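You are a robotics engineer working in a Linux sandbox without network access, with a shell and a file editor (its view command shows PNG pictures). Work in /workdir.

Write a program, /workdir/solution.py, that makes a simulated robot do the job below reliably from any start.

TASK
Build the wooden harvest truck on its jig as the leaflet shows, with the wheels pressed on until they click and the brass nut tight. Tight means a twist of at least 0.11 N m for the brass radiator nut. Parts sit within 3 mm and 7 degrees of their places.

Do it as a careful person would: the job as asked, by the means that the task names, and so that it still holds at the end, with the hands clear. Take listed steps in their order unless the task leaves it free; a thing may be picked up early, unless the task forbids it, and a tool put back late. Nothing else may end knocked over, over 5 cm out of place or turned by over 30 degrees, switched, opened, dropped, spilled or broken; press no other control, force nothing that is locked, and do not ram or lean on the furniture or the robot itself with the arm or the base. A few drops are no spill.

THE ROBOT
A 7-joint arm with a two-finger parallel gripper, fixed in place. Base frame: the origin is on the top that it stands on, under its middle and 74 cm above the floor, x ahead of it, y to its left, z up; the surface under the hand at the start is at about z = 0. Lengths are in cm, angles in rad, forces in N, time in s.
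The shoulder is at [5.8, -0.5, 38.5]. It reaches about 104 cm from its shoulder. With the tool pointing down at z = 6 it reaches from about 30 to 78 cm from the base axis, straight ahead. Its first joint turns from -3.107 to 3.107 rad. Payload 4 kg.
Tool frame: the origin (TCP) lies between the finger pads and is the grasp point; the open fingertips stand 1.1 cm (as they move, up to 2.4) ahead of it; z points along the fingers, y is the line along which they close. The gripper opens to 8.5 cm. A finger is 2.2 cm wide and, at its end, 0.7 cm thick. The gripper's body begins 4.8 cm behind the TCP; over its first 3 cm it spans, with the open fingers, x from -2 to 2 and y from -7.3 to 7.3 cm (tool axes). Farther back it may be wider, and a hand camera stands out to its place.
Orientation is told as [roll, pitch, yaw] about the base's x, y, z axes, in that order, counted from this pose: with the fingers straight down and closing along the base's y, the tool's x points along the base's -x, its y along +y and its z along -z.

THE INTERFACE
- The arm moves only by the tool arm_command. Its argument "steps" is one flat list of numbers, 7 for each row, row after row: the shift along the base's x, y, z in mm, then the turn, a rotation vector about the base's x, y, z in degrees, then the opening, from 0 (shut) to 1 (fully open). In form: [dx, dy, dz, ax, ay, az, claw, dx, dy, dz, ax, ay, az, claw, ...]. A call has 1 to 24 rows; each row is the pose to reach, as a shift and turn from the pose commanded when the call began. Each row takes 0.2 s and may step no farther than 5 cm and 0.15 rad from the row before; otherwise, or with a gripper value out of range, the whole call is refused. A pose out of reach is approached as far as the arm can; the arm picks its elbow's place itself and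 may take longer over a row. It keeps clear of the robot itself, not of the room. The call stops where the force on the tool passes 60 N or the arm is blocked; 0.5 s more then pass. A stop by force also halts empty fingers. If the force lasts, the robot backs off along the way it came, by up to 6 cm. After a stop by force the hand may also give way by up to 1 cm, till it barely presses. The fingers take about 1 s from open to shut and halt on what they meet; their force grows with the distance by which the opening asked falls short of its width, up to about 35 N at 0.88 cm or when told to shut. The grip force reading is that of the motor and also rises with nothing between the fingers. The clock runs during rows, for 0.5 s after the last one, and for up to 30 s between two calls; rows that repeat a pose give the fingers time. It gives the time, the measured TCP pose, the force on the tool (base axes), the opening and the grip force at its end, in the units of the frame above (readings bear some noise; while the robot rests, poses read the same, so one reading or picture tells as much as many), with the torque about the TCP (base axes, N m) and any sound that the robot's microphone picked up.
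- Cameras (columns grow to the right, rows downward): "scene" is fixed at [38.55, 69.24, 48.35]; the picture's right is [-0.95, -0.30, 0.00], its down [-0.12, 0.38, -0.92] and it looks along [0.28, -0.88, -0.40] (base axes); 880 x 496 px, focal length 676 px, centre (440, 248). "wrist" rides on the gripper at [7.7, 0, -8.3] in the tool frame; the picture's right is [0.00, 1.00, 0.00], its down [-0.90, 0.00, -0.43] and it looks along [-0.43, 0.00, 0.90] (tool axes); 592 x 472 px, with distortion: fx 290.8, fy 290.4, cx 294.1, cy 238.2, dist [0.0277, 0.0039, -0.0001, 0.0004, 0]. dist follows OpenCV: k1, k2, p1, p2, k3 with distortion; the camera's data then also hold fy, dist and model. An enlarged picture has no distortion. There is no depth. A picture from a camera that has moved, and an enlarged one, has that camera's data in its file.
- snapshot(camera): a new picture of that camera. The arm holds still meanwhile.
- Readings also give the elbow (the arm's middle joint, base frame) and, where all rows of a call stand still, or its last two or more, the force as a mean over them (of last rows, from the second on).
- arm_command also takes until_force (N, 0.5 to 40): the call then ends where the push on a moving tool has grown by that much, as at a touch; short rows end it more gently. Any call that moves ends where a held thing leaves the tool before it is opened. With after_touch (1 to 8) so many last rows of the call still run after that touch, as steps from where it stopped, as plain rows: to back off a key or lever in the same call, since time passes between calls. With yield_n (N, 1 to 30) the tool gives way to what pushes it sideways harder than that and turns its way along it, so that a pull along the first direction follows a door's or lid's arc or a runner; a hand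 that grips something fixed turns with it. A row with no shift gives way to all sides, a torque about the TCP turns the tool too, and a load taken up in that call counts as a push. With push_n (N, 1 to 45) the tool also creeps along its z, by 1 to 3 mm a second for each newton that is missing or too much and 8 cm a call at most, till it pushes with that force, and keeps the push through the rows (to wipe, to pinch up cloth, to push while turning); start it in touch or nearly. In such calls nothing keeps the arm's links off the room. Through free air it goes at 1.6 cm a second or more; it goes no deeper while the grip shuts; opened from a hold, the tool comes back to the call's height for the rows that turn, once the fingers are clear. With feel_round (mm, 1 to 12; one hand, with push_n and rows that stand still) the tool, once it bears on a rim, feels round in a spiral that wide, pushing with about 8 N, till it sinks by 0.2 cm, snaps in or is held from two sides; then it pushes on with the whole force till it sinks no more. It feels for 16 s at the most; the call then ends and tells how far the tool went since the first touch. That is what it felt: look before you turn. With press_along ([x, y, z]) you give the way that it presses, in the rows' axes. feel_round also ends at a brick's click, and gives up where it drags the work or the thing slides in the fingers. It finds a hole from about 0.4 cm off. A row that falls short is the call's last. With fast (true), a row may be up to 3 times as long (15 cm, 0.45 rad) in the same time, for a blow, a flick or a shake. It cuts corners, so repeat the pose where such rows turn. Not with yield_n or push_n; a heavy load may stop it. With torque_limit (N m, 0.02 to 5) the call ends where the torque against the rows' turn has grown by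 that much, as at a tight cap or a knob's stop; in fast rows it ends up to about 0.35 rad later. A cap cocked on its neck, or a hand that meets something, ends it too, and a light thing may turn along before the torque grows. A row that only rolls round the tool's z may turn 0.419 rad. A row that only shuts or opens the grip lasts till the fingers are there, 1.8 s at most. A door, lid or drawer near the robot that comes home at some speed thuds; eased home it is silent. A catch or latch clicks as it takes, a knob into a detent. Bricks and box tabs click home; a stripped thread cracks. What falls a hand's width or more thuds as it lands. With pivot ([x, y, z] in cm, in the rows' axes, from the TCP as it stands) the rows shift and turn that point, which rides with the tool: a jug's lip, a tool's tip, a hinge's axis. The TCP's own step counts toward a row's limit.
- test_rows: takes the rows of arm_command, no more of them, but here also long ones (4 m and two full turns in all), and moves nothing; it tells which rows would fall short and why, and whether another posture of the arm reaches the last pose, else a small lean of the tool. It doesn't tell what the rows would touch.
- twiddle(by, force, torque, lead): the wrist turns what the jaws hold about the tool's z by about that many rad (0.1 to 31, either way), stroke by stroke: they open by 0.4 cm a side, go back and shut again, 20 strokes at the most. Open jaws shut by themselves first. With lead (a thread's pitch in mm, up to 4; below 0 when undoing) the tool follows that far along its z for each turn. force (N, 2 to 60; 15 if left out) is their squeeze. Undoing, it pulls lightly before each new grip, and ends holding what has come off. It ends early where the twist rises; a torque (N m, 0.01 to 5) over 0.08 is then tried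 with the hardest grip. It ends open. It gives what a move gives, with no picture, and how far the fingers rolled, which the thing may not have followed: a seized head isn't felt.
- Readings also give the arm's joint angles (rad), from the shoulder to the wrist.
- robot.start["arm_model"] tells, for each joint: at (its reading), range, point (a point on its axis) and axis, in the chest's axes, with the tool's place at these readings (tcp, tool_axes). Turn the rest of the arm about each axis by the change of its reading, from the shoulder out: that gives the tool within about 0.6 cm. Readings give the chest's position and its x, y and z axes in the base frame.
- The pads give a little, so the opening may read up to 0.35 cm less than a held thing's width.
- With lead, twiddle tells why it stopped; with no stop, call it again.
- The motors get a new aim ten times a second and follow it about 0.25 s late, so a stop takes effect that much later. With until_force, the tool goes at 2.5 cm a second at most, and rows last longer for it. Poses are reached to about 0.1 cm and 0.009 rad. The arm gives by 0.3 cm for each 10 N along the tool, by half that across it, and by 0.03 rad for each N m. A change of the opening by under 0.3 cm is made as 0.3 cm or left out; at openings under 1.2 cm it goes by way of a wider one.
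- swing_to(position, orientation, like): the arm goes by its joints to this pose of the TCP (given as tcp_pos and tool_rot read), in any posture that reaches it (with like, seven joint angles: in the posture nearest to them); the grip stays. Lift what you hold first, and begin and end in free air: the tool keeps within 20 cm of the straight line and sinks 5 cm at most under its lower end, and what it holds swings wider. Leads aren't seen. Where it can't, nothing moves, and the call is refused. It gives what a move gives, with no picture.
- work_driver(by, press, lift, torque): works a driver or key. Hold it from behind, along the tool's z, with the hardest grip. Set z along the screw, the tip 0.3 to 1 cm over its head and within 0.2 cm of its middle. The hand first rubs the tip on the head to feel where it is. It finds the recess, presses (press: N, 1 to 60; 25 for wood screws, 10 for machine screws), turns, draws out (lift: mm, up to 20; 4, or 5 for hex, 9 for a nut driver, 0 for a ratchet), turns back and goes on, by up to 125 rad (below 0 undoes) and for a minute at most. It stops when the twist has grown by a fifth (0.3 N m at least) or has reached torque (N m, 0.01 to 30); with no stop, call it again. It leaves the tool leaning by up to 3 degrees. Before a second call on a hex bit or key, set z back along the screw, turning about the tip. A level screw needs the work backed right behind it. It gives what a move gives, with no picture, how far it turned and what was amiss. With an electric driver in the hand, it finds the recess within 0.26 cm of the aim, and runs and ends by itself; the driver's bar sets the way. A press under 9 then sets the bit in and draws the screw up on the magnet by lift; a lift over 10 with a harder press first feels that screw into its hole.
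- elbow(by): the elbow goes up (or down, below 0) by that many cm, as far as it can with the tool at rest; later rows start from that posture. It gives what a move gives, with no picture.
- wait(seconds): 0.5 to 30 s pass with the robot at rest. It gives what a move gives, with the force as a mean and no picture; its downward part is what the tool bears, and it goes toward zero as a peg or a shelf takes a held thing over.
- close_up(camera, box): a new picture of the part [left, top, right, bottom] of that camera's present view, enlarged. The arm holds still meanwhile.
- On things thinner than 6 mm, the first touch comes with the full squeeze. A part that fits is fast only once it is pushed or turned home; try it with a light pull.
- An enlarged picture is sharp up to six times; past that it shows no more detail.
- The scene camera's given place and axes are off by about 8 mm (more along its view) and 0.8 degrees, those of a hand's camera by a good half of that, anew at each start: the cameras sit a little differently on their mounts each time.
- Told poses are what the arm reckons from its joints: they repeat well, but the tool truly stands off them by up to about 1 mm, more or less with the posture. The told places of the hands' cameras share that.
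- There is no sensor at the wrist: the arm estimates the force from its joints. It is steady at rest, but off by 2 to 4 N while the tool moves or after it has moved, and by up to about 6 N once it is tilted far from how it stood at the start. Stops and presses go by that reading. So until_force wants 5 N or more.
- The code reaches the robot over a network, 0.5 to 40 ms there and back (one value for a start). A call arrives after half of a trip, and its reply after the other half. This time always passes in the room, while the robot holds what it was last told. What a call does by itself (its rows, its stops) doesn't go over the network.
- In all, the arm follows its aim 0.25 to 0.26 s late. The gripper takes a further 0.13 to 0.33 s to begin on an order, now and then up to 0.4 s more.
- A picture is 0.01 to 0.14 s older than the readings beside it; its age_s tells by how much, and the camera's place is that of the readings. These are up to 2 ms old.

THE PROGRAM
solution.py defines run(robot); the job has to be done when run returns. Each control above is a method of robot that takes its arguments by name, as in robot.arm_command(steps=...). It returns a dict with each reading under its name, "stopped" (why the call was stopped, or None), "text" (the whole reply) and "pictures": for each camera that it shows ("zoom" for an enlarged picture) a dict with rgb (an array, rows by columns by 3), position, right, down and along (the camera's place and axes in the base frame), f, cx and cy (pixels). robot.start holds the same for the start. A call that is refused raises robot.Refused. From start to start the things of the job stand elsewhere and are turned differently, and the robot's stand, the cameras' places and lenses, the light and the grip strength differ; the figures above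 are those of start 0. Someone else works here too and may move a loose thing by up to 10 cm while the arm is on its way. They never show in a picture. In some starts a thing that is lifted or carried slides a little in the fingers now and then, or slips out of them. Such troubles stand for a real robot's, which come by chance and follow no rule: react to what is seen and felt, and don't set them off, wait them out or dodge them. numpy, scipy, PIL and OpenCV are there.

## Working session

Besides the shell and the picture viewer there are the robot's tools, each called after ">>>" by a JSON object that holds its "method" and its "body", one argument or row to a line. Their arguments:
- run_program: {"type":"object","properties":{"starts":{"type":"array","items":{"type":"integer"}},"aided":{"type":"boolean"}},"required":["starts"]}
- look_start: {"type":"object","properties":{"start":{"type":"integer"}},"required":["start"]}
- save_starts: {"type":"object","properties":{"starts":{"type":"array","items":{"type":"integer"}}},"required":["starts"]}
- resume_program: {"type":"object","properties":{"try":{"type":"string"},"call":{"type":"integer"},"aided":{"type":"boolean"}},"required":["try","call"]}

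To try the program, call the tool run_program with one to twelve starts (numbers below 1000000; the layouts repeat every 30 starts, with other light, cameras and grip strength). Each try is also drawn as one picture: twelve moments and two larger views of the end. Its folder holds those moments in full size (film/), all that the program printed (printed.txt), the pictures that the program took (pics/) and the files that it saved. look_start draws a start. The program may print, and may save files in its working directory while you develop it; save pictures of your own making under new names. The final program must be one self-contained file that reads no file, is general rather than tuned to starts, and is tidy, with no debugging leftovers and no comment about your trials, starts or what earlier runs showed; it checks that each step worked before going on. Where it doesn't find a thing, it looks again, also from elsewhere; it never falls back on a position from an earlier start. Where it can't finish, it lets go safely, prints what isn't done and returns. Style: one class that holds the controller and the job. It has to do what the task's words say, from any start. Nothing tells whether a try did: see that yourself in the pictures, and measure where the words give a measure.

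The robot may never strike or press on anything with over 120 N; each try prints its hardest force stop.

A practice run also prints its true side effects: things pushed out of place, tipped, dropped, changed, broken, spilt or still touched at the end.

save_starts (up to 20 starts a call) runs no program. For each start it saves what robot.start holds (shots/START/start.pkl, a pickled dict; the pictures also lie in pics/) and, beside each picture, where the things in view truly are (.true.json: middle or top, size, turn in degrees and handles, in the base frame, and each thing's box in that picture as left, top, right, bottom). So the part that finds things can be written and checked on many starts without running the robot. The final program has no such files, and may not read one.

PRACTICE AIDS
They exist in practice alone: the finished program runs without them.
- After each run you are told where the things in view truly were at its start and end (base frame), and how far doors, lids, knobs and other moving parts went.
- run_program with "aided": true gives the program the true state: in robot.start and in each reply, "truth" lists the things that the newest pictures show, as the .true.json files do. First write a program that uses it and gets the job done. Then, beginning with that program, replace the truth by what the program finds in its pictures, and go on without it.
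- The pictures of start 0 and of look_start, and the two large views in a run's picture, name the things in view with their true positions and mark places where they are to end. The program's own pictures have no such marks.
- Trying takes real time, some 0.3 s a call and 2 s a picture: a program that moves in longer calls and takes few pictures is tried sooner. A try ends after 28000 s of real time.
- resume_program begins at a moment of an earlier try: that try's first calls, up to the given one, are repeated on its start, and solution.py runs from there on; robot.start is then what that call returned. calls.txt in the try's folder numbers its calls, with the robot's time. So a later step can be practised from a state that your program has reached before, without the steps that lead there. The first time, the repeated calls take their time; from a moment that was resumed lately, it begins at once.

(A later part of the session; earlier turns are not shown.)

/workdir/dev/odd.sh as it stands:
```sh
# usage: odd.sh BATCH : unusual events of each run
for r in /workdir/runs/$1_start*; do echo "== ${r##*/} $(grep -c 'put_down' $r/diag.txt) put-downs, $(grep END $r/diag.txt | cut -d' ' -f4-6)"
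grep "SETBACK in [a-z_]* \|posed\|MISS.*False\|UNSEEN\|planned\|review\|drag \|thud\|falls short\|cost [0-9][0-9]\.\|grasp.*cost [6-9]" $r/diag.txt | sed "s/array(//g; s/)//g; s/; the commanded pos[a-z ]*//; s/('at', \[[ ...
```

View /tmp/m.png

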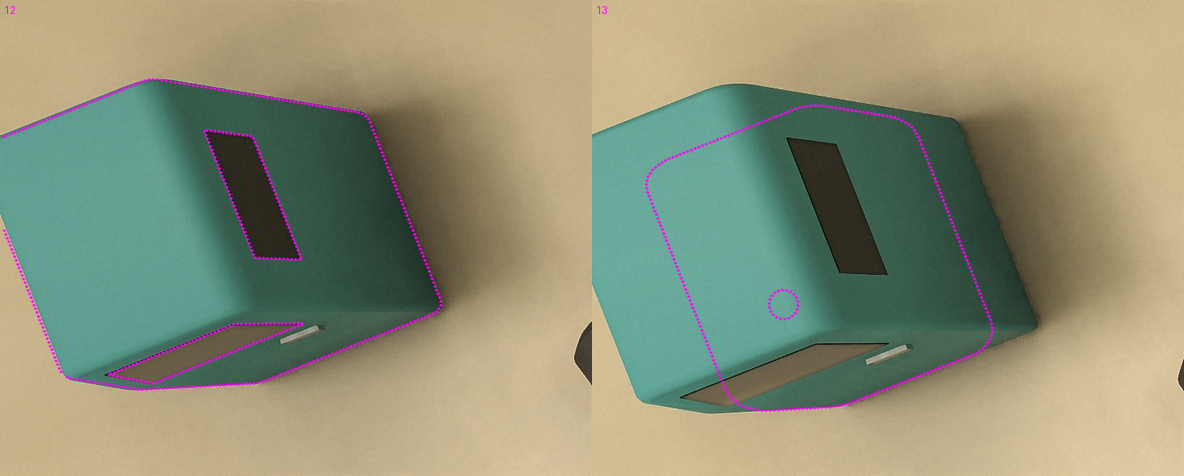

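>>> {"method": "run_program", "body": {
  "starts": [120,100,103,109,106,97,101,94,104,105],
  "aided": true
}}

```text
start 120: the program ran to its end; ended at 937 s after 456 calls; force stops 0; side effects: none; picture: runs/048_start120/film.png
truly, at the start (base frame, cm): teal truck hood middle [74.6, -35.8, 1.7], turned -54.0 degrees; teal truck cab middle [92.5, -26.4, 3.3], turned 152.0 degrees; slatted truck side middle [44.6, 9.5, 2.7], turned 132.0 degrees; slatted truck side middle [41.8, 7.0, 2.7], turned 132.0 degrees; cream truck tailgate middle [47.4, 12.1, 2.6], turned -138.0 degrees; silver truck grille middle [50.2, 14.6, 2.9], turned -138.0 degrees; little hay bale middle [84.6, -18.0, 0.8], turned -61.0 degrees; orange wooden pumpkin middle [60.6, 0.7, 2.0], turned 62.0 degrees; white wooden pumpkin middle [26.8, 4.3, 2.0], turned 65.0 degrees; wooden truck wheel middle [73.5, -21.8, 3.3], turned 136.0 degrees; wooden truck wheel middle [70.8, -24.7, 3.3], turned 136.0 degrees; wooden truck wheel middle [68.0, -27.6, 3.3], turned 136.0 degrees; wooden truck wheel middle [65.2, -30.5, 3.3], turned 136.0 degrees; brass radiator nut middle [49.6, -21.4, 0.9], turned -34.0 degrees; rail holder middle [46.0, 10.8, 0.9], turned 132.0 degrees; wooden truck chassis middle [57.3, -10.7, 5.6], turned 135.0 degrees
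truly, at the end (base frame, cm): teal truck hood middle [62.4, -15.7, 5.9], turned 135.0 degrees; teal truck cab middle [58.0, -11.3, 7.5], turned 134.0 degrees; slatted truck side middle [51.1, -7.8, 5.1], turned 135.0 degrees; slatted truck side middle [54.6, -4.3, 5.1], turned 134.0 degrees; cream truck tailgate middle [49.5, -2.7, 5.0], turned 134.0 degrees; silver truck grille middle [65.0, -18.4, 5.3], turned 135.0 degrees; little hay bale middle [52.9, -6.1, 5.0], turned 134.0 degrees; orange wooden pumpkin middle [54.2, -7.5, 7.8], turned 109.0 degrees; white wooden pumpkin middle [51.4, -4.6, 7.8], turned 156.0 degrees; wooden truck wheel middle [55.4, -2.8, 3.5], turned -46.0 degrees; wooden truck wheel middle [59.5, -18.8, 3.5], turned 134.0 degrees; wooden truck wheel middle [49.5, -8.6, 3.5], turned 134.0 degrees; wooden truck wheel middle [65.4, -13.0, 3.5], turned -46.0 degrees; brass radiator nut middle [63.1, -16.6, 8.4], turned -22.0 degrees; wooden truck chassis middle [57.3, -10.7, 5.6], turned 134.0 degrees; rail holder middle [46.0, 10.9, 0.9], turned 132.0 degrees
nut: the held thing left the tool; the commanded pose is now the measured one
The truck is built.

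start 100: the program ran to its end; ended at 996 s after 485 calls; force stops 0; side effects: none; picture: runs/048_start100/film.png
truly, at the start (base frame, cm): teal truck hood middle [79.9, 13.2, 1.7], turned 85.0 degrees; teal truck cab middle [82.3, 45.6, 3.3], turned 165.0 degrees; slatted truck side middle [19.7, 39.5, 2.7], turned 171.0 degrees; slatted truck side middle [19.1, 35.8, 2.7], turned 171.0 degrees; cream truck tailgate middle [20.3, 43.3, 2.6], turned -99.0 degrees; silver truck grille middle [20.9, 47.0, 2.9], turned -99.0 degrees; little hay bale middle [54.8, 23.6, 0.8], turned 125.0 degrees; orange wooden pumpkin middle [47.9, 46.1, 2.0], turned 78.0 degrees; white wooden pumpkin middle [0.8, 30.6, 2.0], turned -23.0 degrees; wooden truck wheel middle [69.8, 42.2, 3.3], turned 167.0 degrees; wooden truck wheel middle [68.9, 38.3, 3.3], turned 167.0 degrees; wooden truck wheel middle [68.0, 34.4, 3.3], turned 167.0 degrees; wooden truck wheel middle [67.1, 30.5, 3.3], turned 167.0 degrees; brass radiator nut middle [44.8, 21.7, 0.9], turned -162.0 degrees; truck leaflet middle [47.8, 3.9, 13.3], turned -175.0 degrees; wooden truck chassis middle [48.1, 33.0, 5.6], turned 180.0 degrees
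truly, at the end (base frame, cm): teal truck hood middle [55.2, 32.9, 5.9], turned 179.0 degrees; teal truck cab middle [49.0, 33.0, 7.5], turned 179.0 degrees; slatted truck side middle [41.6, 30.6, 5.1], turned -1.0 degrees; slatted truck side middle [41.7, 35.5, 5.1], turned 179.0 degrees; cream truck tailgate middle [36.9, 33.2, 5.0], turned 179.0 degrees; silver truck grille middle [59.0, 32.8, 5.3], turned 179.0 degrees; little hay bale middle [41.7, 33.1, 5.0], turned -1.0 degrees; orange wooden pumpkin middle [43.7, 33.1, 7.8], turned -161.0 degrees; white wooden pumpkin middle [39.7, 33.1, 7.8], turned 92.0 degrees; wooden truck wheel middle [41.3, 37.2, 3.5], turned 179.0 degrees; wooden truck wheel middle [55.5, 37.0, 3.5], turned 179.0 degrees; wooden truck wheel middle [41.1, 29.0, 3.5], turned 179.0 degrees; wooden truck wheel middle [55.3, 28.7, 3.5], turned -1.0 degrees; brass radiator nut middle [56.4, 32.8, 8.4], turned 175.0 degrees; wooden truck chassis middle [48.1, 33.0, 5.6], turned 179.0 degrees; rail holder middle [20.0, 41.4, 0.9], turned 171.0 degrees
cab: there is no clear way
The truck is built.

start 103: the program ran to its end; ended at 960 s after 470 calls; force stops 0; side effects: none; picture: runs/048_start103/film.png
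truly, at the start (base frame, cm): teal truck hood middle [51.8, 48.0, 1.7], turned -49.0 degrees; teal truck cab middle [72.0, 47.0, 3.3], turned 144.0 degrees; slatted truck side middle [24.1, 36.8, 2.7], turned -161.0 degrees; slatted truck side middle [25.3, 33.2, 2.7], turned -161.0 degrees; cream truck tailgate middle [22.8, 40.4, 2.6], turned -71.0 degrees; silver truck grille middle [21.6, 44.0, 2.9], turned -71.0 degrees; little hay bale middle [45.6, 20.3, 0.8], turned 94.0 degrees; orange wooden pumpkin middle [10.6, 33.2, 2.0], turned 106.0 degrees; white wooden pumpkin middle [21.5, 17.3, 2.0], turned -98.0 degrees; wooden truck wheel middle [72.8, 29.5, 3.3], turned 166.0 degrees; wooden truck wheel middle [71.8, 25.6, 3.3], turned 166.0 degrees; wooden truck wheel middle [70.8, 21.7, 3.3], turned 166.0 degrees; wooden truck wheel middle [69.8, 17.9, 3.3], turned 166.0 degrees; brass radiator nut middle [80.1, 42.1, 0.9], turned -12.0 degrees; truck leaflet middle [60.6, 1.2, 13.3], turned -179.0 degrees; wooden truck chassis middle [48.1, 33.0, 5.6], turned 180.0 degrees
truly, at the end (base frame, cm): teal truck hood middle [55.2, 32.9, 5.9], turned 180.0 degrees; teal truck cab middle [49.0, 33.0, 7.5], turned 179.0 degrees; slatted truck side middle [41.7, 30.6, 5.1], turned 179.0 degrees; slatted truck side middle [41.8, 35.5, 5.1], turned 179.0 degrees; cream truck tailgate middle [37.0, 33.1, 5.0], turned 179.0 degrees; silver truck grille middle [59.0, 32.9, 5.3], turned 179.0 degrees; little hay bale middle [41.7, 33.1, 5.0], turned -1.0 degrees; orange wooden pumpkin middle [43.7, 33.1, 7.8], turned 108.0 degrees; white wooden pumpkin middle [39.8, 33.1, 7.8], turned -132.0 degrees; wooden truck wheel middle [41.3, 37.2, 3.5], turned 179.0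 degrees; wooden truck wheel middle [55.5, 37.1, 3.5], turned -1.0 degrees; wooden truck wheel middle [41.2, 29.0, 3.5], turned -1.0 degrees; wooden truck wheel middle [55.4, 28.8, 3.5], turned -1.0 degrees; brass radiator nut middle [56.4, 32.9, 8.5], turned 58.0 degrees; wooden truck chassis middle [48.1, 33.0, 5.6], turned 179.0 degrees; rail holder middle [23.4, 38.6, 0.9], turned -161.0 degrees
bale: the held thing left the tool; the commanded pose is now the measured one
The truck is built.

start 109: the program ran to its end; ended at 835 s after 422 calls; force stops 0; side effects: none; picture: runs/048_start109/film.png
truly, at the start (base frame, cm): teal truck hood middle [44.6, 4.8, 1.7], turned -68.0 degrees; teal truck cab middle [37.6, -5.2, 3.3], turned 39.0 degrees; slatted truck side middle [62.1, 45.1, 2.7], turned 38.0 degrees; slatted truck side middle [59.8, 48.1, 2.7], turned 38.0 degrees; cream truck tailgate middle [64.5, 42.1, 2.6], turned 128.0 degrees; silver truck grille middle [66.8, 39.1, 2.9], turned 128.0 degrees; little hay bale middle [63.0, 18.5, 0.8], turned 85.0 degrees; orange wooden pumpkin middle [45.2, 35.0, 2.0], turned 12.0 degrees; white wooden pumpkin middle [69.4, 53.8, 2.0], turned 109.0 degrees; wooden truck wheel middle [28.3, 7.7, 3.3], turned 23.0 degrees; wooden truck wheel middle [26.7, 11.3, 3.3], turned 23.0 degrees; wooden truck wheel middle [25.2, 15.0, 3.3], turned 23.0 degrees; wooden truck wheel middle [23.7, 18.7, 3.3], turned 23.0 degrees; brass radiator nut middle [72.4, 27.7, 0.9], turned 160.0 degrees; truck leaflet middle [21.9, 42.7, 13.3], turned 40.0 degrees; wooden truck chassis middle [49.4, 24.0, 5.6], turned 45.0 degrees
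truly, at the end (base frame, cm): teal truck hood middle [44.3, 19.1, 5.9], turned 43.0 degrees; teal truck cab middle [48.8, 23.3, 7.5], turned 43.0 degrees; slatted truck side middle [52.3, 30.2, 5.1], turned 44.0 degrees; slatted truck side middle [55.7, 26.6, 5.1], turned 44.0 degrees; cream truck tailgate middle [57.4, 31.7, 5.0], turned -136.0 degrees; silver truck grille middle [41.6, 16.4, 5.3], turned 43.0 degrees; little hay bale middle [54.0, 28.4, 5.0], turned 44.0 degrees; orange wooden pumpkin middle [52.6, 27.0, 7.8], turned -35.0 degrees; white wooden pumpkin middle [55.5, 29.8, 7.8], turned -43.0 degrees; wooden truck wheel middle [57.3, 25.8, 3.5], turned 44.0 degrees; wooden truck wheel middle [47.0, 15.9, 3.5], turned 44.0 degrees; wooden truck wheel middle [51.5, 31.7, 3.5], turned -136.0 degrees; wooden truck wheel middle [41.3, 21.9, 3.5], turned 44.0 degrees; brass radiator nut middle [43.5, 18.2, 8.5], turned 167.0 degrees; wooden truck chassis middle [49.4, 24.0, 5.6], turned 44.0 degrees; rail holder middle [63.3, 43.6, 0.9], turned 38.0 degrees
The truck is built.

start 106: the program ran to its end; ended at 907 s after 443 calls; force stops 0; side effects: none; picture: runs/048_start106/film.png
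truly, at the start (base frame, cm): teal truck hood middle [69.5, -45.2, 1.7], turned 93.0 degrees; teal truck cab middle [76.3, -35.7, 3.3], turned 138.0 degrees; slatted truck side middle [40.1, 13.5, 2.7], turned 132.0 degrees; slatted truck side middle [37.3, 10.9, 2.7], turned 132.0 degrees; cream truck tailgate middle [42.9, 16.0, 2.6], turned -138.0 degrees; silver truck grille middle [45.8, 18.6, 2.9], turned -138.0 degrees; little hay bale middle [58.8, -27.9, 0.8], turned 42.0 degrees; orange wooden pumpkin middle [30.1, 19.2, 2.0], turned -85.0 degrees; white wooden pumpkin middle [46.9, -16.2, 2.0], turned 151.0 degrees; wooden truck wheel middle [78.8, -17.8, 3.3], turned 133.0 degrees; wooden truck wheel middle [75.8, -20.5, 3.3], turned 133.0 degrees; wooden truck wheel middle [72.9, -23.3, 3.3], turned 133.0 degrees; wooden truck wheel middle [70.0, -26.0, 3.3], turned 133.0 degrees; brass radiator nut middle [77.8, -28.3, 0.9], turned -47.0 degrees; wooden truck chassis middle [57.3, -10.7, 5.6], turned 135.0 degrees; truck leaflet middle [36.4, -35.7, 13.3], turned 136.0 degrees
truly, at the end (base frame, cm): teal truck hood middle [62.3, -15.8, 5.9], turned 134.0 degrees; teal truck cab middle [57.9, -11.3, 7.5], turned 134.0 degrees; slatted truck side middle [51.2, -7.8, 5.1], turned 134.0 degrees; slatted truck side middle [54.7, -4.3, 5.1], turned 134.0 degrees; cream truck tailgate middle [49.6, -2.6, 5.0], turned -46.0 degrees; silver truck grille middle [64.9, -18.5, 5.3], turned 135.0 degrees; little hay bale middle [53.0, -6.1, 5.0], turned 134.0 degrees; orange wooden pumpkin middle [54.3, -7.5, 7.8], turned 22.0 degrees; white wooden pumpkin middle [51.6, -4.6, 7.8], turned -18.0 degrees; wooden truck wheel middle [55.5, -2.8, 3.5], turned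 -46.0 degrees; wooden truck wheel middle [65.4, -13.0, 3.5], turned 134.0 degrees; wooden truck wheel middle [49.6, -8.6, 3.5], turned 134.0 degrees; wooden truck wheel middle [59.4, -18.8, 3.5], turned -46.0 degrees; brass radiator nut middle [63.1, -16.6, 8.5], turned 96.0 degrees; wooden truck chassis middle [57.3, -10.7, 5.6], turned 134.0 degrees; rail holder middle [41.5, 14.7, 0.9], turned 132.0 degrees
The truck is built.

start 97: the program ran to its end; ended at 882 s after 429 calls; force stops 0; side effects: none; picture: runs/048_start97/film.png
truly, at the start (base frame, cm): teal truck hood middle [42.5, 34.6, 1.7], turned -121.0 degrees; teal truck cab middle [35.6, 21.1, 3.3], turned 123.0 degrees; slatted truck side middle [35.2, 77.4, 2.7], turned 94.0 degrees; slatted truck side middle [31.4, 77.1, 2.7], turned 94.0 degrees; cream truck tailgate middle [39.0, 77.7, 2.6], turned -176.0 degrees; silver truck grille middle [42.8, 77.9, 2.9], turned -176.0 degrees; little hay bale middle [46.1, 65.4, 0.8], turned -179.0 degrees; orange wooden pumpkin middle [49.8, 59.0, 2.0], turned 17.0 degrees; white wooden pumpkin middle [23.6, 58.6, 2.0], turned 27.0 degrees; wooden truck wheel middle [34.3, 31.8, 3.3], turned 82.0 degrees; wooden truck wheel middle [30.3, 32.3, 3.3], turned 82.0 degrees; wooden truck wheel middle [26.3, 32.9, 3.3], turned 82.0 degrees; wooden truck wheel middle [22.4, 33.4, 3.3], turned 82.0 degrees; brass radiator nut middle [42.1, 10.4, 0.9], turned -173.0 degrees; truck leaflet middle [0.6, 47.6, 13.3], turned 78.0 degrees; wooden truck chassis middle [33.0, 51.9, 5.6], turned 90.0 degrees
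truly, at the end (base frame, cm): teal truck hood middle [33.0, 44.7, 5.9], turned 90.0 degrees; teal truck cab middle [33.0, 51.0, 7.5], turned 90.0 degrees; slatted truck side middle [35.5, 58.3, 5.1], turned 90.0 degrees; slatted truck side middle [30.6, 58.3, 5.1], turned 90.0 degrees; cream truck tailgate middle [33.1, 63.0, 5.0], turned 90.0 degrees; silver truck grille middle [32.9, 41.0, 5.3], turned 90.0 degrees; little hay bale middle [33.1, 58.2, 5.0], turned -90.0 degrees; orange wooden pumpkin middle [33.0, 56.2, 7.8], turned -88.0 degrees; white wooden pumpkin middle [33.1, 60.3, 7.8], turned 131.0 degrees; wooden truck wheel middle [28.8, 44.6, 3.5], turned -90.0 degrees; wooden truck wheel middle [28.9, 58.8, 3.5], turned -90.0 degrees; wooden truck wheel middle [37.1, 44.5, 3.5], turned 90.0 degrees; wooden truck wheel middle [37.2, 58.7, 3.5], turned 90.0 degrees; brass radiator nut middle [33.0, 43.6, 8.4], turned -151.0 degrees; wooden truck chassis middle [33.0, 51.9, 5.6], turned 90.0 degrees; rail holder middle [37.1, 77.5, 0.9], turned 94.0 degrees
The truck is built.

start 101: the program ran to its end; ended at 951 s after 460 calls; force stops 0; side effects: none; picture: runs/048_start101/film.png
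truly, at the start (base frame, cm): teal truck hood middle [27.0, -39.8, 1.7], turned 51.0 degrees; teal truck cab middle [10.4, -32.5, 3.3], turned -31.0 degrees; slatted truck side middle [73.7, -32.7, 2.7], turned -8.0 degrees; slatted truck side middle [74.2, -29.0, 2.7], turned -8.0 degrees; cream truck tailgate middle [73.1, -36.5, 2.6], turned 82.0 degrees; silver truck grille middle [72.6, -40.3, 2.9], turned 82.0 degrees; little hay bale middle [39.8, -39.2, 0.8], turned -116.0 degrees; orange wooden pumpkin middle [35.1, -15.5, 2.0], turned -41.0 degrees; white wooden pumpkin middle [93.4, -13.5, 2.0], turned 175.0 degrees; wooden truck wheel middle [24.7, -28.2, 3.3], turned 7.0 degrees; wooden truck wheel middle [24.3, -24.2, 3.3], turned 7.0 degrees; wooden truck wheel middle [23.8, -20.2, 3.3], turned 7.0 degrees; wooden truck wheel middle [23.4, -16.2, 3.3], turned 7.0 degrees; brass radiator nut middle [58.7, -44.7, 0.9], turned 164.0 degrees; wheel holder middle [23.9, -22.2, 0.7], turned 7.0 degrees; wooden truck chassis middle [46.9, -28.0, 5.6], turned 0.0 degrees
truly, at the end (base frame, cm): teal truck hood middle [39.8, -28.0, 5.9], turned 0.0 degrees; teal truck cab middle [46.0, -28.0, 7.5], turned 0.0 degrees; slatted truck side middle [53.3, -30.4, 5.1], turned 0.0 degrees; slatted truck side middle [53.3, -25.5, 5.1], turned 0.0 degrees; cream truck tailgate middle [58.0, -28.0, 5.0], turned -180.0 degrees; silver truck grille middle [36.0, -27.9, 5.3], turned 1.0 degrees; little hay bale middle [53.3, -28.0, 5.0], turned 0.0 degrees; orange wooden pumpkin middle [51.3, -27.9, 7.8], turned -57.0 degrees; white wooden pumpkin middle [55.3, -27.9, 7.8], turned -154.0 degrees; wooden truck wheel middle [39.6, -23.8, 3.5], turned -180.0 degrees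; wooden truck wheel middle [53.8, -23.8, 3.5], turned -180.0 degrees; wooden truck wheel middle [39.6, -32.1, 3.5], turned 0.0 degrees; wooden truck wheel middle [53.8, -32.1, 3.5], turned 0.0 degrees; brass radiator nut middle [38.6, -27.9, 8.4], turned -89.0 degrees; wooden truck chassis middle [46.9, -27.9, 5.6], turned 0.0 degrees; rail holder middle [73.4, -34.6, 0.9], turned -8.0 degrees
hood: the hood is not where it was
The truck is built.

start 94: the program ran to its end; ended at 1016 s after 472 calls; force stops 0; side effects: none; picture: runs/048_start94/film.png
truly, at the start (base frame, cm): teal truck hood middle [83.0, -26.1, 1.7], turned 11.0 degrees; teal truck cab middle [91.4, -6.2, 3.3], turned 167.0 degrees; slatted truck side middle [31.5, -13.0, 2.7], turned -171.0 degrees; slatted truck side middle [32.1, -16.7, 2.7], turned -171.0 degrees; cream truck tailgate middle [30.9, -9.2, 2.6], turned -81.0 degrees; silver truck grille middle [30.3, -5.5, 2.9], turned -81.0 degrees; little hay bale middle [51.4, -25.3, 0.8], turned -65.0 degrees; orange wooden pumpkin middle [19.8, -11.4, 2.0], turned 46.0 degrees; white wooden pumpkin middle [7.1, -17.5, 2.0], turned -62.0 degrees; wooden truck wheel middle [75.9, 4.3, 3.3], turned -169.0 degrees; wooden truck wheel middle [76.6, 0.4, 3.3], turned -169.0 degrees; wooden truck wheel middle [77.4, -3.6, 3.3], turned -169.0 degrees; wooden truck wheel middle [78.1, -7.5, 3.3], turned -169.0 degrees; brass radiator nut middle [85.1, 3.1, 0.9], turned 146.0 degrees; wooden truck chassis middle [53.1, -12.0, 5.6], turned -180.0 degrees; rail holder middle [31.2, -11.1, 0.9], turned -171.0 degrees
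truly, at the end (base frame, cm): teal truck hood middle [60.2, -12.1, 5.9], turned -179.0 degrees; teal truck cab middle [54.0, -12.0, 7.5], turned 179.0 degrees; slatted truck side middle [46.7, -9.4, 5.1], turned -1.0 degrees; slatted truck side middle [46.7, -14.3, 5.1], turned -1.0 degrees; cream truck tailgate middle [42.0, -11.8, 5.0], turned 179.0 degrees; silver truck grille middle [64.0, -12.2, 5.3], turned 179.0 degrees; little hay bale middle [46.7, -11.9, 5.0], turned 179.0 degrees; orange wooden pumpkin middle [48.7, -11.9, 7.8], turned -108.0 degrees; white wooden pumpkin middle [44.7, -11.9, 7.8], turned 0.0 degrees; wooden truck wheel middle [60.3, -16.3, 3.5], turned -1.0 degrees; wooden truck wheel middle [46.1, -16.0, 3.5], turned -1.0 degrees; wooden truck wheel middle [60.5, -8.0, 3.5], turned 179.0 degrees; wooden truck wheel middle [46.3, -7.7, 3.5], turned -1.0 degrees; brass radiator nut middle [61.4, -12.1, 8.4], turned 123.0 degrees; wooden truck chassis middle [53.1, -12.0, 5.6], turned 179.0 degrees; rail holder middle [31.2, -11.1, 0.9], turned -171.0 degrees
orange pumpkin: the orange pumpkin is not where it was
The truck is built.

start 104: the program ran to its end; ended at 938 s after 464 calls; force stops 0; side effects: none; picture: runs/048_start104/film.png
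truly, at the start (base frame, cm): teal truck hood middle [84.6, -26.8, 1.7], turned -161.0 degrees; teal truck cab middle [79.3, 0.6, 3.3], turned 155.0 degrees; slatted truck side middle [25.7, -11.8, 2.7], turned -160.0 degrees; slatted truck side middle [27.0, -15.3, 2.7], turned -160.0 degrees; cream truck tailgate middle [24.4, -8.2, 2.6], turned -70.0 degrees; silver truck grille middle [23.0, -4.6, 2.9], turned -70.0 degrees; little hay bale middle [52.1, -23.3, 0.8], turned -11.0 degrees; orange wooden pumpkin middle [62.4, 0.8, 2.0], turned 61.0 degrees; white wooden pumpkin middle [7.8, -15.4, 2.0], turned -170.0 degrees; wooden truck wheel middle [71.2, -13.3, 3.3], turned 149.0 degrees; wooden truck wheel middle [69.1, -16.7, 3.3], turned 149.0 degrees; wooden truck wheel middle [67.1, -20.1, 3.3], turned 149.0 degrees; wooden truck wheel middle [65.0, -23.6, 3.3], turned 149.0 degrees; brass radiator nut middle [40.6, -17.4, 0.9], turned -52.0 degrees; wooden truck chassis middle [48.1, -7.0, 5.6], turned 180.0 degrees; truck leaflet middle [35.6, -38.6, 13.3], turned -179.0 degrees
truly, at the end (base frame, cm): teal truck hood middle [55.3, -7.0, 5.9], turned -180.0 degrees; teal truck cab middle [49.0, -7.1, 7.5], turned 180.0 degrees; slatted truck side middle [41.7, -4.6, 5.1], turned 180.0 degrees; slatted truck side middle [41.7, -9.5, 5.1], turned -180.0 degrees; cream truck tailgate middle [36.9, -7.0, 5.0], turned -180.0 degrees; silver truck grille middle [59.0, -7.1, 5.3], turned 180.0 degrees; little hay bale middle [41.7, -7.0, 5.0], turned -1.0 degrees; orange wooden pumpkin middle [43.7, -7.0, 7.8], turned -119.0 degrees; white wooden pumpkin middle [39.7, -7.0, 7.8], turned -109.0 degrees; wooden truck wheel middle [41.2, -2.9, 3.5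], turned 180.0 degrees; wooden truck wheel middle [41.2, -11.2, 3.5], turned 0.0 degrees; wooden truck wheel middle [55.4, -2.9, 3.5], turned 0.0 degrees; wooden truck wheel middle [55.4, -11.2, 3.5], turned 180.0 degrees; brass radiator nut middle [56.4, -7.1, 8.4], turned -48.0 degrees; wooden truck chassis middle [48.1, -7.0, 5.6], turned 180.0 degrees; rail holder middle [25.1, -10.0, 0.9], turned -160.0 degrees
The truck is built.

start 105: the program ran to its end; ended at 1636 s after 703 calls; force stops 0; side effects: none; picture: runs/048_start105/film.png
truly, at the start (base frame, cm): teal truck hood middle [46.0, -4.4, 1.7], turned -90.0 degrees; teal truck cab middle [31.7, -15.8, 3.3], turned 58.0 degrees; slatted truck side middle [61.2, 36.5, 2.7], turned 48.0 degrees; slatted truck side middle [58.4, 39.1, 2.7], turned 48.0 degrees; cream truck tailgate middle [64.0, 34.0, 2.6], turned 138.0 degrees; silver truck grille middle [66.8, 31.4, 2.9], turned 138.0 degrees; little hay bale middle [74.1, 25.5, 0.8], turned 164.0 degrees; orange wooden pumpkin middle [85.7, 32.4, 2.0], turned -91.0 degrees; white wooden pumpkin middle [75.3, 47.8, 2.0], turned 121.0 degrees; wooden truck wheel middle [37.1, -1.5, 3.3], turned 46.0 degrees; wooden truck wheel middle [34.2, 1.3, 3.3], turned 46.0 degrees; wooden truck wheel middle [31.4, 4.0, 3.3], turned 46.0 degrees; wooden truck wheel middle [28.5, 6.8, 3.3], turned 46.0 degrees; brass radiator nut middle [14.6, 17.9, 0.9], turned 131.0 degrees; truck leaflet middle [32.2, 39.5, 13.3], turned 42.0 degrees; wooden truck chassis middle [49.4, 16.9, 5.6], turned 45.0 degrees
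truly, at the end (base frame, cm): teal truck hood middle [44.4, 11.9, 5.9], turned 45.0 degrees; teal truck cab middle [48.8, 16.3, 7.5], turned 45.0 degrees; slatted truck side middle [52.2, 23.2, 5.1], turned 46.0 degrees; slatted truck side middle [55.7, 19.7, 5.1], turned 45.0 degrees; cream truck tailgate middle [57.3, 24.8, 5.0], turned 45.0 degrees; silver truck grille middle [41.7, 9.2, 5.3], turned 45.0 degrees; little hay bale middle [54.0, 21.5, 5.0], turned -134.0 degrees; orange wooden pumpkin middle [52.5, 20.0, 7.8], turned 148.0 degrees; white wooden pumpkin middle [55.4, 22.9, 7.8], turned -14.0 degrees; wooden truck wheel middle [41.4, 14.7, 3.5], turned -135.0 degrees; wooden truck wheel middle [51.4, 24.7, 3.5], turned -135.0 degrees; wooden truck wheel middle [47.2, 8.9, 3.5], turned 45.0 degrees; wooden truck wheel middle [57.2, 18.9, 3.5], turned 45.0 degrees; brass radiator nut middle [43.6, 11.1, 8.4], turned -57.0 degrees; wooden truck chassis middle [49.4, 16.9, 5.6], turned 45.0 degrees; rail holder middle [62.6, 35.3, 0.9], turned 48.0 degrees
The truck is built.
```

```bash
cd /workdir && bash dev/odd.sh 048 150 24
```

```text
== 048_start100 5 put-downs, real 1019 s
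[181 304] planned cab True 25s
[181 304] grasp cab cost 11.1 w 5.6 tilt 60 from +z0 to +z0
[193 343] SETBACK in put_down there is no clear way at [81.45, 42.57, 7.81] op 5.61
== 048_start101 1 put-downs, real 956 s
[45 93] planned wheel True 11s
[237 411] SETBACK in grasp the hood is not where it was at [27.11, -39.78, 10.32] op 5.88
[252 444] posed 80 4 views hood 'on truck', [-11.25, -11.9 , -2.51], '+z1' q 0.97 15s
== 048_start103 1 put-downs, real 954 s
[304 703] SETBACK in insert the held thing left the tool[46.41, 20.55, 13.18] op 0.0
[319 731] posed 98 4 views bale 'on truck', [-3.95, 13.49, -3.39], '+z0' q 0.99 16s
== 048_start104 0 put-downs, real 959 s
== 048_start105 1 put-downs, real 1624 s
[44 82] planned wheel True 12s
[188 309] MISS cab [0.27 0.02 0.47] False
[201 335] posed 65 4 views cab 'on truck', [-0.83, -0.03, 3.66], '+z2' q 0.92 52s
[201 335] MISS cab [0.18 0.05 0.46] False
[214 384] MISS cab [0.29 0.03 0.45] False
[227 410] posed 73 4 views cab 'on truck', [-0.83, -0.03, 3.64], '+z2' q 0.92 41s
[227 410] MISS cab [0.18 0.04 0.45] False
[240 460] MISS cab [0.31 0.05 0.39] False
[253 486] posed 81 4 views cab 'on truck', [-0.77, -0.05, 3.64], '+z2' q 0.88 35s
[253 486] MISS cab [0.25 0.06 0.45] False
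[266 535] MISS cab [0.31 0.05 0.46] False
[279 561] posed 89 4 views cab 'on truck', [-0.76, -0.06, 3.64], '+z2' q 0.91 34s
[279 561] MISS cab [0.25 0.08 0.45] False
[292 610] MISS cab [0.33 0.03 0.4 ] False
[305 636] posed 97 4 views cab 'on truck', [-0.73, -0.06, 3.62], '+z2' q 0.90 37s
[305 636] MISS cab [0.28 0.08 0.42] False
[318 686] MISS cab [0.34 0.02 0.4 ] False
[331 712] posed 105 4 views cab 'on truck', [-0.72, -0.03, 3.59], '+z2' q 0.88 50s
[331 712] MISS cab [0.29 0.05 0.4 ] False
[344 762] MISS cab [0.32 0.03 0.41] False
[357 788] posed 113 4 views cab 'on truck', [-0.73, -0.03, 3.63], '+z2' q 0.91 47s
[357 788] MISS cab [0.28 0.05 0.44] False
[370 837] MISS cab [0.33 0.03 0.33] False
[383 863] posed 121 4 views cab 'on truck', [-0.72, -0.04, 3.64], '+z2' q 0.89 36s
== 048_start106 1 put-downs, real 906 s
[45 95] planned wheel True 16s
== 048_start109 0 put-downs, real 855 s
== 048_start120 0 put-downs, real 971 s
[46 86] planned wheel True 14s
[258 435] SETBACK in insert the held thing left the tool[54.42, -20.76, 9.98] op 0.0
[274 469] posed 88 4 views nut 'on truck', [-6.04, 7.24, -3.27], '+z1' q 0.97 21s
== 048_start94 1 put-downs, real 1048 s
[407 906] SETBACK in grasp the orange pumpkin is not where it was at [21.08, -12.65, 5.53] op 4.67
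[422 935] posed 137 4 views orange pumpkin 'on truck', [35.22, -8.15, -2.84], '+z0' q 0.91 14s
== 048_start97 0 put-downs, real 970 s
```

```bash
cd /workdir && awk '/===== cab/{p=1} /===== grille/{p=0} p' runs/048_start105/diag.txt | cut -c1-200 | (head -75; echo ...; tail -50)
```

```text
[163 273] ===== cab
[163 273] grasp cab cost 0.8 w 5.8 tilt 0 from +z0 to FIT
[167 284]   fit 53 cab [ 0.44  0.15 -0.02] [-0.  -0.2  0.1] q 1.00
[169 287]   fit 54 cab [ 0.02 -0.03 -0.01] [-0.  -0.1  0. ] q 0.86
[174 293]   inspect 55 cab [-0.01  0.01  0.11] [-0.   0.6 -0.1] 
[174 293] insert cab up +z0 tilt 1
[178 299]   inspect 56 cab [-0.01 -0.01  0.01] [ 0.  -0.1  0.1] 
[179 299]   fit 57 chassis [-0.08  0.04  0.2 ] [-0.  -0.   0.7] q 0.84
[181 300]   inspect 58 cab [ 0.   -0.   -0.04] [ 0.1 -0.3 -0.1] 
[182 300]   fit 59 chassis [-0.01  0.02  0.19] [ 0.  -0.   0.4] q 0.83
[183 301] set_on_pins  home [48.77 16.24  4.39]
[184 305]     arm_command [48.83 16.25 10.23] F [ 1.9 -0.1  1.6] op 5.8 stopped in row 18: the force on the tool changed by as much as was ask | 
[185 305]   inspect 60 cab [-0.    0.01  0.03] [-0.1  0.3 -0. ] 
[188 309]   fit 61 chassis [-0.04 -0.01  0.14] [ 0.  -0.   0.3] q 0.61
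[188 309]   fit 61 cab [ 0.14  0.01 -0.06] [-0.1 -2.1 -0. ] q 1.00
[188 309]   MISS cab [0.27 0.02 0.47] False
[189 310] study cab
[201 335]   posed 65 4 views cab spot [48.76 16.22  6.  ] ('at', array([48.83, 16.25,  7.86]), 'on truck', array([-0.83, -0.03,  3.66]), '+z2') q 0.92 52s
[201 335]   TRUTH teal truck cab [48.8, 16.2, 7.9] yaw 46.0 tilt 2 [4.5, 11.3]
[201 335]   MISS cab [0.18 0.05 0.46] False
[201 335] grasp cab cost 0.1 w 5.8 tilt 2 from +z2 to FIT
[205 372]   fit 66 cab [ 0.61  0.02 -0.02] [-0.  -0.1 -0.1] q 1.00
[207 375]   fit 67 cab [ 0.01 -0.   -0.03] [-0.  -0.1  0.2] q 1.00
[209 379] insert cab up +z0 tilt 0
[209 379] set_on_pins  home [48.76 16.22  4.2 ]
[210 381]     arm_command [48.89 16.33 10.08] F [2.7 0.1 0.1] op 5.8 stopped in row 4: the force on the tool changed by as much as was aske | 
[211 381]   inspect 68 cab [-0.    0.01  0.01] [-0.1 -0.3 -0. ] 
[214 384]   fit 69 chassis [-0.   -0.02  0.15] [ 0.  -0.   0.2] q 0.60
[214 384]   fit 69 cab [ 0.16  0.02 -0.04] [ 0.  -2.2 -0.1] q 1.00
[214 384]   MISS cab [0.29 0.03 0.45] False
[215 386] study cab
[227 410]   posed 73 4 views cab spot [48.77 16.21  6.  ] ('at', array([48.84, 16.25,  7.84]), 'on truck', array([-0.83, -0.03,  3.64]), '+z2') q 0.92 41s
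[227 410]   TRUTH teal truck cab [48.8, 16.2, 7.9] yaw 46.0 tilt 2 [4.5, 11.3]
[227 410]   MISS cab [0.18 0.04 0.45] False
[227 410] grasp cab cost 0.1 w 5.8 tilt 2 from +z2 to FIT
[231 448]   fit 74 cab [ 0.59 -0.   -0.03] [-0.  -0.1 -0.1] q 1.00
[233 451]   fit 75 cab [ 0.04  0.01 -0.03] [ 0.  -0.1  0.2] q 0.99
[235 455] insert cab up +z0 tilt 0
[235 455] set_on_pins  home [48.77 16.21  4.2 ]
[236 456]     arm_command [48.91 16.31 10.04] F [ 1.9 -1.4  1.1] op 5.8 stopped in row 5: the force on the tool changed by as much as was aske | 
[237 456]   inspect 76 cab [-0.01  0.    0.02] [ 0.   0.2 -0.1] 
[240 460]   fit 77 chassis [-0.04  0.    0.14] [ 0.  -0.   0.1] q 0.62
[240 460]   fit 77 cab [0.18 0.03 0.01] [-0.  -2.   0.4] q 1.00
[240 460]   MISS cab [0.31 0.05 0.39] False
[241 462] study cab
[253 486]   posed 81 4 views cab spot [48.75 16.2   6.  ] ('at', array([48.88, 16.26,  7.84]), 'on truck', array([-0.77, -0.05,  3.64]), '+z2') q 0.88 35s
[253 486]   TRUTH teal truck cab [48.8, 16.2, 7.9] yaw 45.0 tilt 2 [4.5, 11.3]
[253 486]   MISS cab [0.25 0.06 0.45] False
[253 486] grasp cab cost 0.1 w 5.8 tilt 2 from +z2 to FIT
[257 523]   fit 82 cab [ 0.58  0.03 -0.03] [-0.   0.  -0.1] q 1.00
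[259 526]   fit 83 cab [ 0.05 -0.   -0.02] [-0.  -0.  -0.1] q 1.00
[261 530] insert cab up +z0 tilt 0
[261 530] set_on_pins  home [48.75 16.2   4.2 ]
[262 531]     arm_command [48.95 16.31 10.12] F [ 0.1 -1.1  0.1] op 5.8 stopped in row 4: the force on the tool changed by as much as was aske | 
[263 531]   inspect 84 cab [-0.03  0.03  0.01] [-0.1  0.1 -0.3] 
[266 535]   fit 85 chassis [ 0.   -0.02  0.13] [ 0. -0. -0.] q 0.62
[266 535]   fit 85 cab [ 0.18  0.03 -0.04] [ 0.3 -2.2  0.2] q 1.00
[266 535]   MISS cab [0.31 0.05 0.46] False
[267 537] study cab
[279 561]   posed 89 4 views cab spot [48.76 16.2   6.  ] ('at', array([48.9 , 16.25,  7.84]), 'on truck', array([-0.76, -0.06,  3.64]), '+z2') q 0.91 34s
[279 561]   TRUTH teal truck cab [48.8, 16.2, 7.9] yaw 45.0 tilt 2 [4.5, 11.3]
[279 561]   MISS cab [0.25 0.08 0.45] False
[279 561] grasp cab cost 0.1 w 5.8 tilt 2 from +z2 to FIT
[283 598]   fit 90 cab [ 0.58  0.03 -0.03] [-0.  -0.1 -0.1] q 0.99
[285 601]   fit 91 cab [ 0.01 -0.02 -0.02] [-0.  -0.1 -0. ] q 1.00
[287 605] insert cab up +z0 tilt 0
[287 605] set_on_pins  home [48.76 16.2   4.2 ]
[288 606]     arm_command [48.94 16.27 10.06] F [ 2.1 -0.6  0.9] op 5.8 stopped in row 4: the force on the tool changed by as much as was aske | 
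[289 606]   inspect 92 cab [-0.    0.03  0.03] [-0.1  0.2 -0.2] 
[292 610]   fit 93 chassis [ 0.01 -0.02  0.15] [ 0.  -0.  -0.1] q 0.62
[292 610]   fit 93 cab [0.21 0.02 0.  ] [ 0.1 -2.1 -0. ] q 1.00
[292 610]   MISS cab [0.33 0.03 0.4 ] False
[293 612] study cab
[305 636]   posed 97 4 views cab spot [48.77 16.19  6.  ] ('at', array([48.94, 16.27,  7.82]), 'on truck', array([-0.73, -0.06,  3.62]), '+z2') q 0.90 37s
[305 636]   TRUTH teal truck cab [48.9, 16.3, 7.9] yaw 46.0 tilt 2 [4.5, 11.3]
...
4]   fit 123 cab [ 0.01 -0.03 -0.  ] [ 0.   0.  -0.1] q 0.99
[391 907] insert cab up +z0 tilt 0
[391 907] set_on_pins  home [48.81 16.21  4.2 ]
[392 909]     arm_command [48.96 16.31 10.08] F [ 1.6 -0.9 -1.4] op 5.8 stopped in row 6: the force on the tool changed by as much as was aske | 
[393 909]   inspect 124 cab [-0.01 -0.02  0.02] [ 0.1 -0.1  0.1] 
[396 914]   fit 125 chassis [0.03 0.01 0.15] [ 0. -0. -0.] q 0.60
[396 914]   fit 125 cab [0.19 0.02 0.06] [ 0.  -2.   0.4] q 0.99
[396 914]   MISS cab [0.33 0.04 0.34] False
[397 915] study cab
[409 939]   posed 129 4 views cab spot [48.82 16.23  6.  ] ('at', array([48.97, 16.32,  7.84]), 'on truck', array([-0.73, -0.04,  3.64]), '+z2') q 0.91 34s
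[409 939]   TRUTH teal truck cab [48.9, 16.3, 7.9] yaw 45.0 tilt 2 [4.5, 11.3]
[409 939]   MISS cab [0.28 0.06 0.44] False
[409 939] grasp cab cost 0.1 w 5.8 tilt 2 from +z2 to FIT
[413 977]   fit 130 cab [ 0.6  -0.   -0.03] [-0.  -0.1 -0.1] q 1.00
[415 980]   fit 131 cab [ 0.02  0.01 -0.02] [-0.  -0.1  0.1] q 0.99
[417 984] insert cab up +z0 tilt 0
[417 984] set_on_pins  home [48.82 16.23  4.2 ]
[418 985]     arm_command [48.98 16.35 10.05] F [-0.7 -2.  -1.5] op 5.8 stopped in row 5: the force on the tool changed by as much as was aske | 
[419 985]   inspect 132 cab [-0.02  0.02  0.01] [-0.  -0.3 -0.1] 
[422 989]   fit 133 chassis [ 0.01 -0.01  0.13] [ 0.  -0.  -0.1] q 0.61
[422 989]   fit 133 cab [ 0.16 -0.01  0.16] [ 0.1 -1.7  0.4] q 0.77
[422 989]   MISS cab [0.27 0.04 0.23] False
[423 990] study cab
[435 1015]   posed 137 4 views cab spot [48.82 16.23  6.  ] ('at', array([48.99, 16.31,  7.8 ]), 'on truck', array([-0.72, -0.06,  3.6 ]), '+z2') q 0.87 34s
[435 1015]   TRUTH teal truck cab [48.9, 16.3, 7.9] yaw 45.0 tilt 2 [4.5, 11.3]
[435 1015]   MISS cab [0.29 0.07 0.4 ] False
[435 1015] grasp cab cost 0.1 w 5.8 tilt 2 from +z2 to FIT
[439 1052]   fit 138 cab [ 0.57 -0.01 -0.04] [ 0. -0. -0.] q 1.00
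[441 1055]   fit 139 cab [ 0.02 -0.   -0.03] [ 0. -0.  0.] q 1.00
[443 1059] insert cab up +z0 tilt 0
[443 1059] set_on_pins  home [48.82 16.23  4.2 ]
[444 1060]     arm_command [49.01 16.37 10.05] F [ 0.  -0.4  1.6] op 5.8 stopped in row 4: the force on the tool changed by as much as was aske | 
[445 1060]   inspect 140 cab [ 0.02 -0.02  0.03] [ 0.2 -0.1 -0.1] 
[448 1064]   fit 141 chassis [ 0.02 -0.    0.14] [ 0.  -0.  -0.1] q 0.61
[448 1064]   fit 141 cab [0.14 0.01 0.18] [-0.1 -1.6  0.3] q 0.76
[448 1064]   MISS cab [0.24 0.03 0.2 ] True
```

```bash
cd /workdir && cat dev/resume.py; cat dev/resume.txt; sed -n 60,100p dev/diag.py; sed -n 176,216p runs/048_start105/calls.txt | cut -c1-170; grep -n "def engaged" -A12 dev/src/*.py; grep -n "def misses" -A10 dev/src/*.py
```

```text
# dev: continue a logged run from the moment that robot.start belongs to (log named in /workdir/dev/resume.txt)
KINDS={k.name:k for k in (WHEEL,CAB,GRILLE,HOOD,NUT,BALE,SIDE,TAILGATE,ORANGE,WHITE,CHASSIS,WHEEL_RACK,PANEL_RACK,LEAFLET)}
def resumed(robot):
    name,*opts=open('/workdir/dev/resume.txt').read().split('\n')
    name,call=name.split()
    L=pickle.load(open(f'/workdir/runs/{name}/log.pkl','rb')); t=robot.start['time']
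    l=[e for e in L if e['n']<=int(call)][-1]
    first=pickle.load(open('/workdir/shots/0/start.pkl','rb'))
    import json,glob
    lens=json.load(open(sorted(glob.glob(f'/workdir/runs/{name}/pics/*wrist.json'))[0])) if False else None
    robot.start.setdefault('pictures',{}); robot.start['pictures'].setdefault('wrist',first['pictures']['wrist']); robot.start['pictures'].setdefault('scene',first['pictures']['scene'])
    b=Dev(robot); b.mount_error=l['mount']; b.chassis=l['chassis']; b.screens=l['screens']; b.n=l['n']
    b.parts=[Part(kind=KINDS[n],pose=p,place=pl,lost=lo) for n,p,pl,lo in l['state']]
    c=[p for p in b.parts if p.kind.name==l['held'] and p.place is None]
    b.claw=b.opening()/FULL_OPENING
    if c: b.held=c[l.get('held_k') or 0]; b.in_hand=b.gripped=l['in_hand']; b.width=l.get('width') or round(b.opening(),2); b.leant=b.lean(); b.claw=0.0
    return b,opts
def run(robot):
    d,opts=resumed(robot); t=time.time(); d.take_stock=lambda: None
    global STEPS
    STEPS=[(k,pl) for k,pl in STEPS if not any(p.kind is k and p.place is not None and norm((p.place-pl)[:3,3])<1 for p in d.parts)]
    env={**globals(),'d':d}
    try: exec('\n'.join(opts) if ''.join(opts).strip() else 'd.build()',env)
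    finally:
        pickle.dump(d.log,open('log.pkl','wb')); d.say('END real %.0f s'%(time.time()-t))
044_start72 508
d.loud=True
ocall=d.call
def call(c,**a):
    st=ocall(c,**a); r=d.now
    print(c,np.array(a.get('steps',[0]*7))[-7:].round(2),'->',r['tcp_pos'],r['tool_rot'],'F',r['wrist_force'],'op',r['opening'],[l[:200] for l in r['text'].split('\n')[11:] if 'chest' not in l],[(t['centre'],t['yaw']) for t in r.get('truth',[]) if 'chassis' in t['name'] or 'tailg' in t['name']])
    return st
d.call=call
place=STEPS[0][1]
goal=d.chassis@place; goal[:3,3]=[61.02,28.17,4.21]
d.feel_round(4)
d.feel(d.aimed)
d.open(d.width+RELEASE)
d.held=None
print('aimed',d.aimed[:3,3]); d.feel(shifted(d.aimed,3*UP),0.7)
    def f(self,*a,**k):
        old=self.tag,self.loud; nm=[getattr(getattr(getattr(x,'part',x),'kind',x),'name','') for x in a]
        self.tag=name+' '+' '.join(n for n in nm if n); self.loud=loud
        pl=[x for x in a if hasattr(x,'width') and name=='grasp']
        if name in ('insert','put_down'): self.tag+=self.held.kind.name+' up '+_up(a[0])+' tilt %.0f'%np.degrees(np.arccos(min(1,-(a[0]@inv(self.in_hand))[2,2])))
        self.say(self.tag,*(['cost %.1f w %.1f tilt %.0f from %s to %s'%(pl[0].cost,pl[0].width,np.degrees(np.arccos(min(1,-pl[0].take[2,2]))),_up(pl[0].part.pose),'FIT' if pl[0].fitting else _up(pl[0].goal))] if pl else []), *(['home',a[0][:3,3]] if loud and len(a) and np.shape(a[0])==(4,4) else []))
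        try: return getattr(TruckBuilder,name)(self,*a,**k)
        except Setback as e:
            self.say('SETBACK in',name,str(e)[:90],'at',self.now['tcp_pos'],'op',self.now['opening']); raise
        finally: self.tag,self.loud=old
    setattr(Dev,name,f)
for _n in 'calibrate grasp insert recover put_down study review'.split():
    if hasattr(TruckBuilder,_n): _wrap(_n)
for _n in 'set_on_pins press_wheel screw_nut drag'.split(): _wrap(_n,True)
_inst=Dev.install
def _install0(d,thing,place):
    d.say('=====',thing.name)
    try: return _inst(d,thing,place)
    except Exception: traceback.print_exc(file=Dev.F); raise
    finally: pickle.dump(d.log,open('log.pkl','wb'))
Dev.install=_install0
def run(robot):
    d=Dev(robot); t=time.time()
    try: d.build()
    finally:
        pickle.dump(d.log,open('log.pkl','wb')); d.say('END real %.0f s'%(time.time()-t), 'chassis',d.chassis is not None and _sh(d.chassis))
176 297.8 s swing_to
177 298.8 s wait
178 298.8 s close_up
179 298.9 s close_up
180 300.0 s arm_command
181 300.0 s close_up
182 300.1 s close_up
183 301.1 s arm_command
184 305.4 s arm_command
185 305.4 s close_up
186 306.6 s arm_command
187 309.1 s arm_command
188 309.1 s close_up
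189 310.4 s arm_command
190 311.6 s swing_to
191 312.6 s wait
192 312.6 s close_up
193 317.2 s swing_to
194 318.2 s wait
195 318.2 s close_up
196 329.9 s swing_to
197 330.9 s wait
198 330.9 s close_up
199 333.9 s swing_to
200 334.9 s wait
201 334.9 s close_up
202 366.2 s arm_command
203 371.3 s swing_to
204 372.3 s wait
205 372.3 s close_up
206 375.2 s arm_command
207 375.2 s close_up
208 377.2 s arm_command
209 379.2 s arm_command
210 380.6 s arm_command
211 380.6 s close_up
212 381.8 s arm_command
213 384.4 s arm_command
214 384.4 s close_up
215 385.9 s arm_command
216 387.2 s swing_to
dev/src/50_plan.py:74:    def engaged(self, part, goal):
dev/src/50_plan.py-75-        """Whether a part is on the pins of a goal, if not all the way."""
dev/src/50_plan.py-76-        pose, depth = self.tool() @ self.in_hand if part is self.held else part.pose, norm(part.kind.entry)
dev/src/50_plan.py-77-        miss, way = self.misses(part.kind, pose, goal), part.kind.entry / depth
dev/src/50_plan.py-78-        return norm(np.cross(miss, way), axis=1).max() < 0.7 and np.abs(miss @ way).mean() < depth - 0.3
dev/src/50_plan.py-79-
dev/src/50_plan.py-80-    def in_the_way(self, thing, goal):
dev/src/50_plan.py-81-        """The loose parts that a thing would touch on its last stretch to a goal."""
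dev/src/50_plan.py-82-        entry, points = goal[:3, :3] @ thing.entry, apply(goal, np.r_[thing.skin, [thing.middle]])
dev/src/50_plan.py-83-        points = np.concatenate([points + 1.3 * share * entry for share in (0, 0.5, 1)])
dev/src/50_plan.py-84-        return [other for other in self.loose() if other is not self.held and not other.lost
dev/src/50_plan.py-85-                and clearance(points[None], np.zeros(len(points)), placed(other.pose, other.kind.solids))[0] < 0.7]
dev/src/50_plan.py-86-
dev/src/45_find.py:187:        def misses(x):
dev/src/45_find.py-188-            error, chassis = frame(x[:3], x[3:6]), self.chassis @ flat(x[6], x[7], 0, x[8])
dev/src/45_find.py-189-            return np.concatenate([(apply(inv(view.told @ error) @ chassis, found.points) * found.planes).sum(1)
dev/src/45_find.py-190-                                   for view, found in zip(views, matches)])
dev/src/45_find.py-191-
dev/src/45_find.py-192-        x = least_squares(misses, np.zeros(9), loss='soft_l1', f_scale=0.03).x
dev/src/45_find.py-193-        self.mount_error, self.chassis = frame(x[:3], x[3:6]), self.chassis @ flat(x[6], x[7], 0, x[8])
dev/src/45_find.py-194-
dev/src/45_find.py-195-    def find_leaflet(self, views):
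dev/src/45_find.py-196-        """The pose behind the chassis at which the leaflet's rim is palest against its surroundings."""
dev/src/45_find.py-197-        x, y, yaw = np.meshgrid(np.arange(-21, 22, 1.5), np.arange(22, 39, 1.0), np.radians(np.arange(-27, 28, 3)))
--
dev/src/50_plan.py:69:    def misses(thing, pose, goal):
dev/src/50_plan.py-70-        """How far each point of a part is from where it is at a goal, in the goal's axes."""
dev/src/50_plan.py-71-        misses = apply(pose - goal @ thing.symmetries, thing.skin) @ goal[:3, :3]
dev/src/50_plan.py-72-        return misses[np.abs(misses).max((1, 2)).argmin()]
dev/src/50_plan.py-73-
dev/src/50_plan.py-74-    def engaged(self, part, goal):
dev/src/50_plan.py-75-        """Whether a part is on the pins of a goal, if not all the way."""
dev/src/50_plan.py-76-        pose, depth = self.tool() @ self.in_hand if part is self.held else part.pose, norm(part.kind.entry)
dev/src/50_plan.py-77-        miss, way = self.misses(part.kind, pose, goal), part.kind.entry / depth
dev/src/50_plan.py-78-        return norm(np.cross(miss, way), axis=1).max() < 0.7 and np.abs(miss @ way).mean() < depth - 0.3
dev/src/50_plan.py-79-
```

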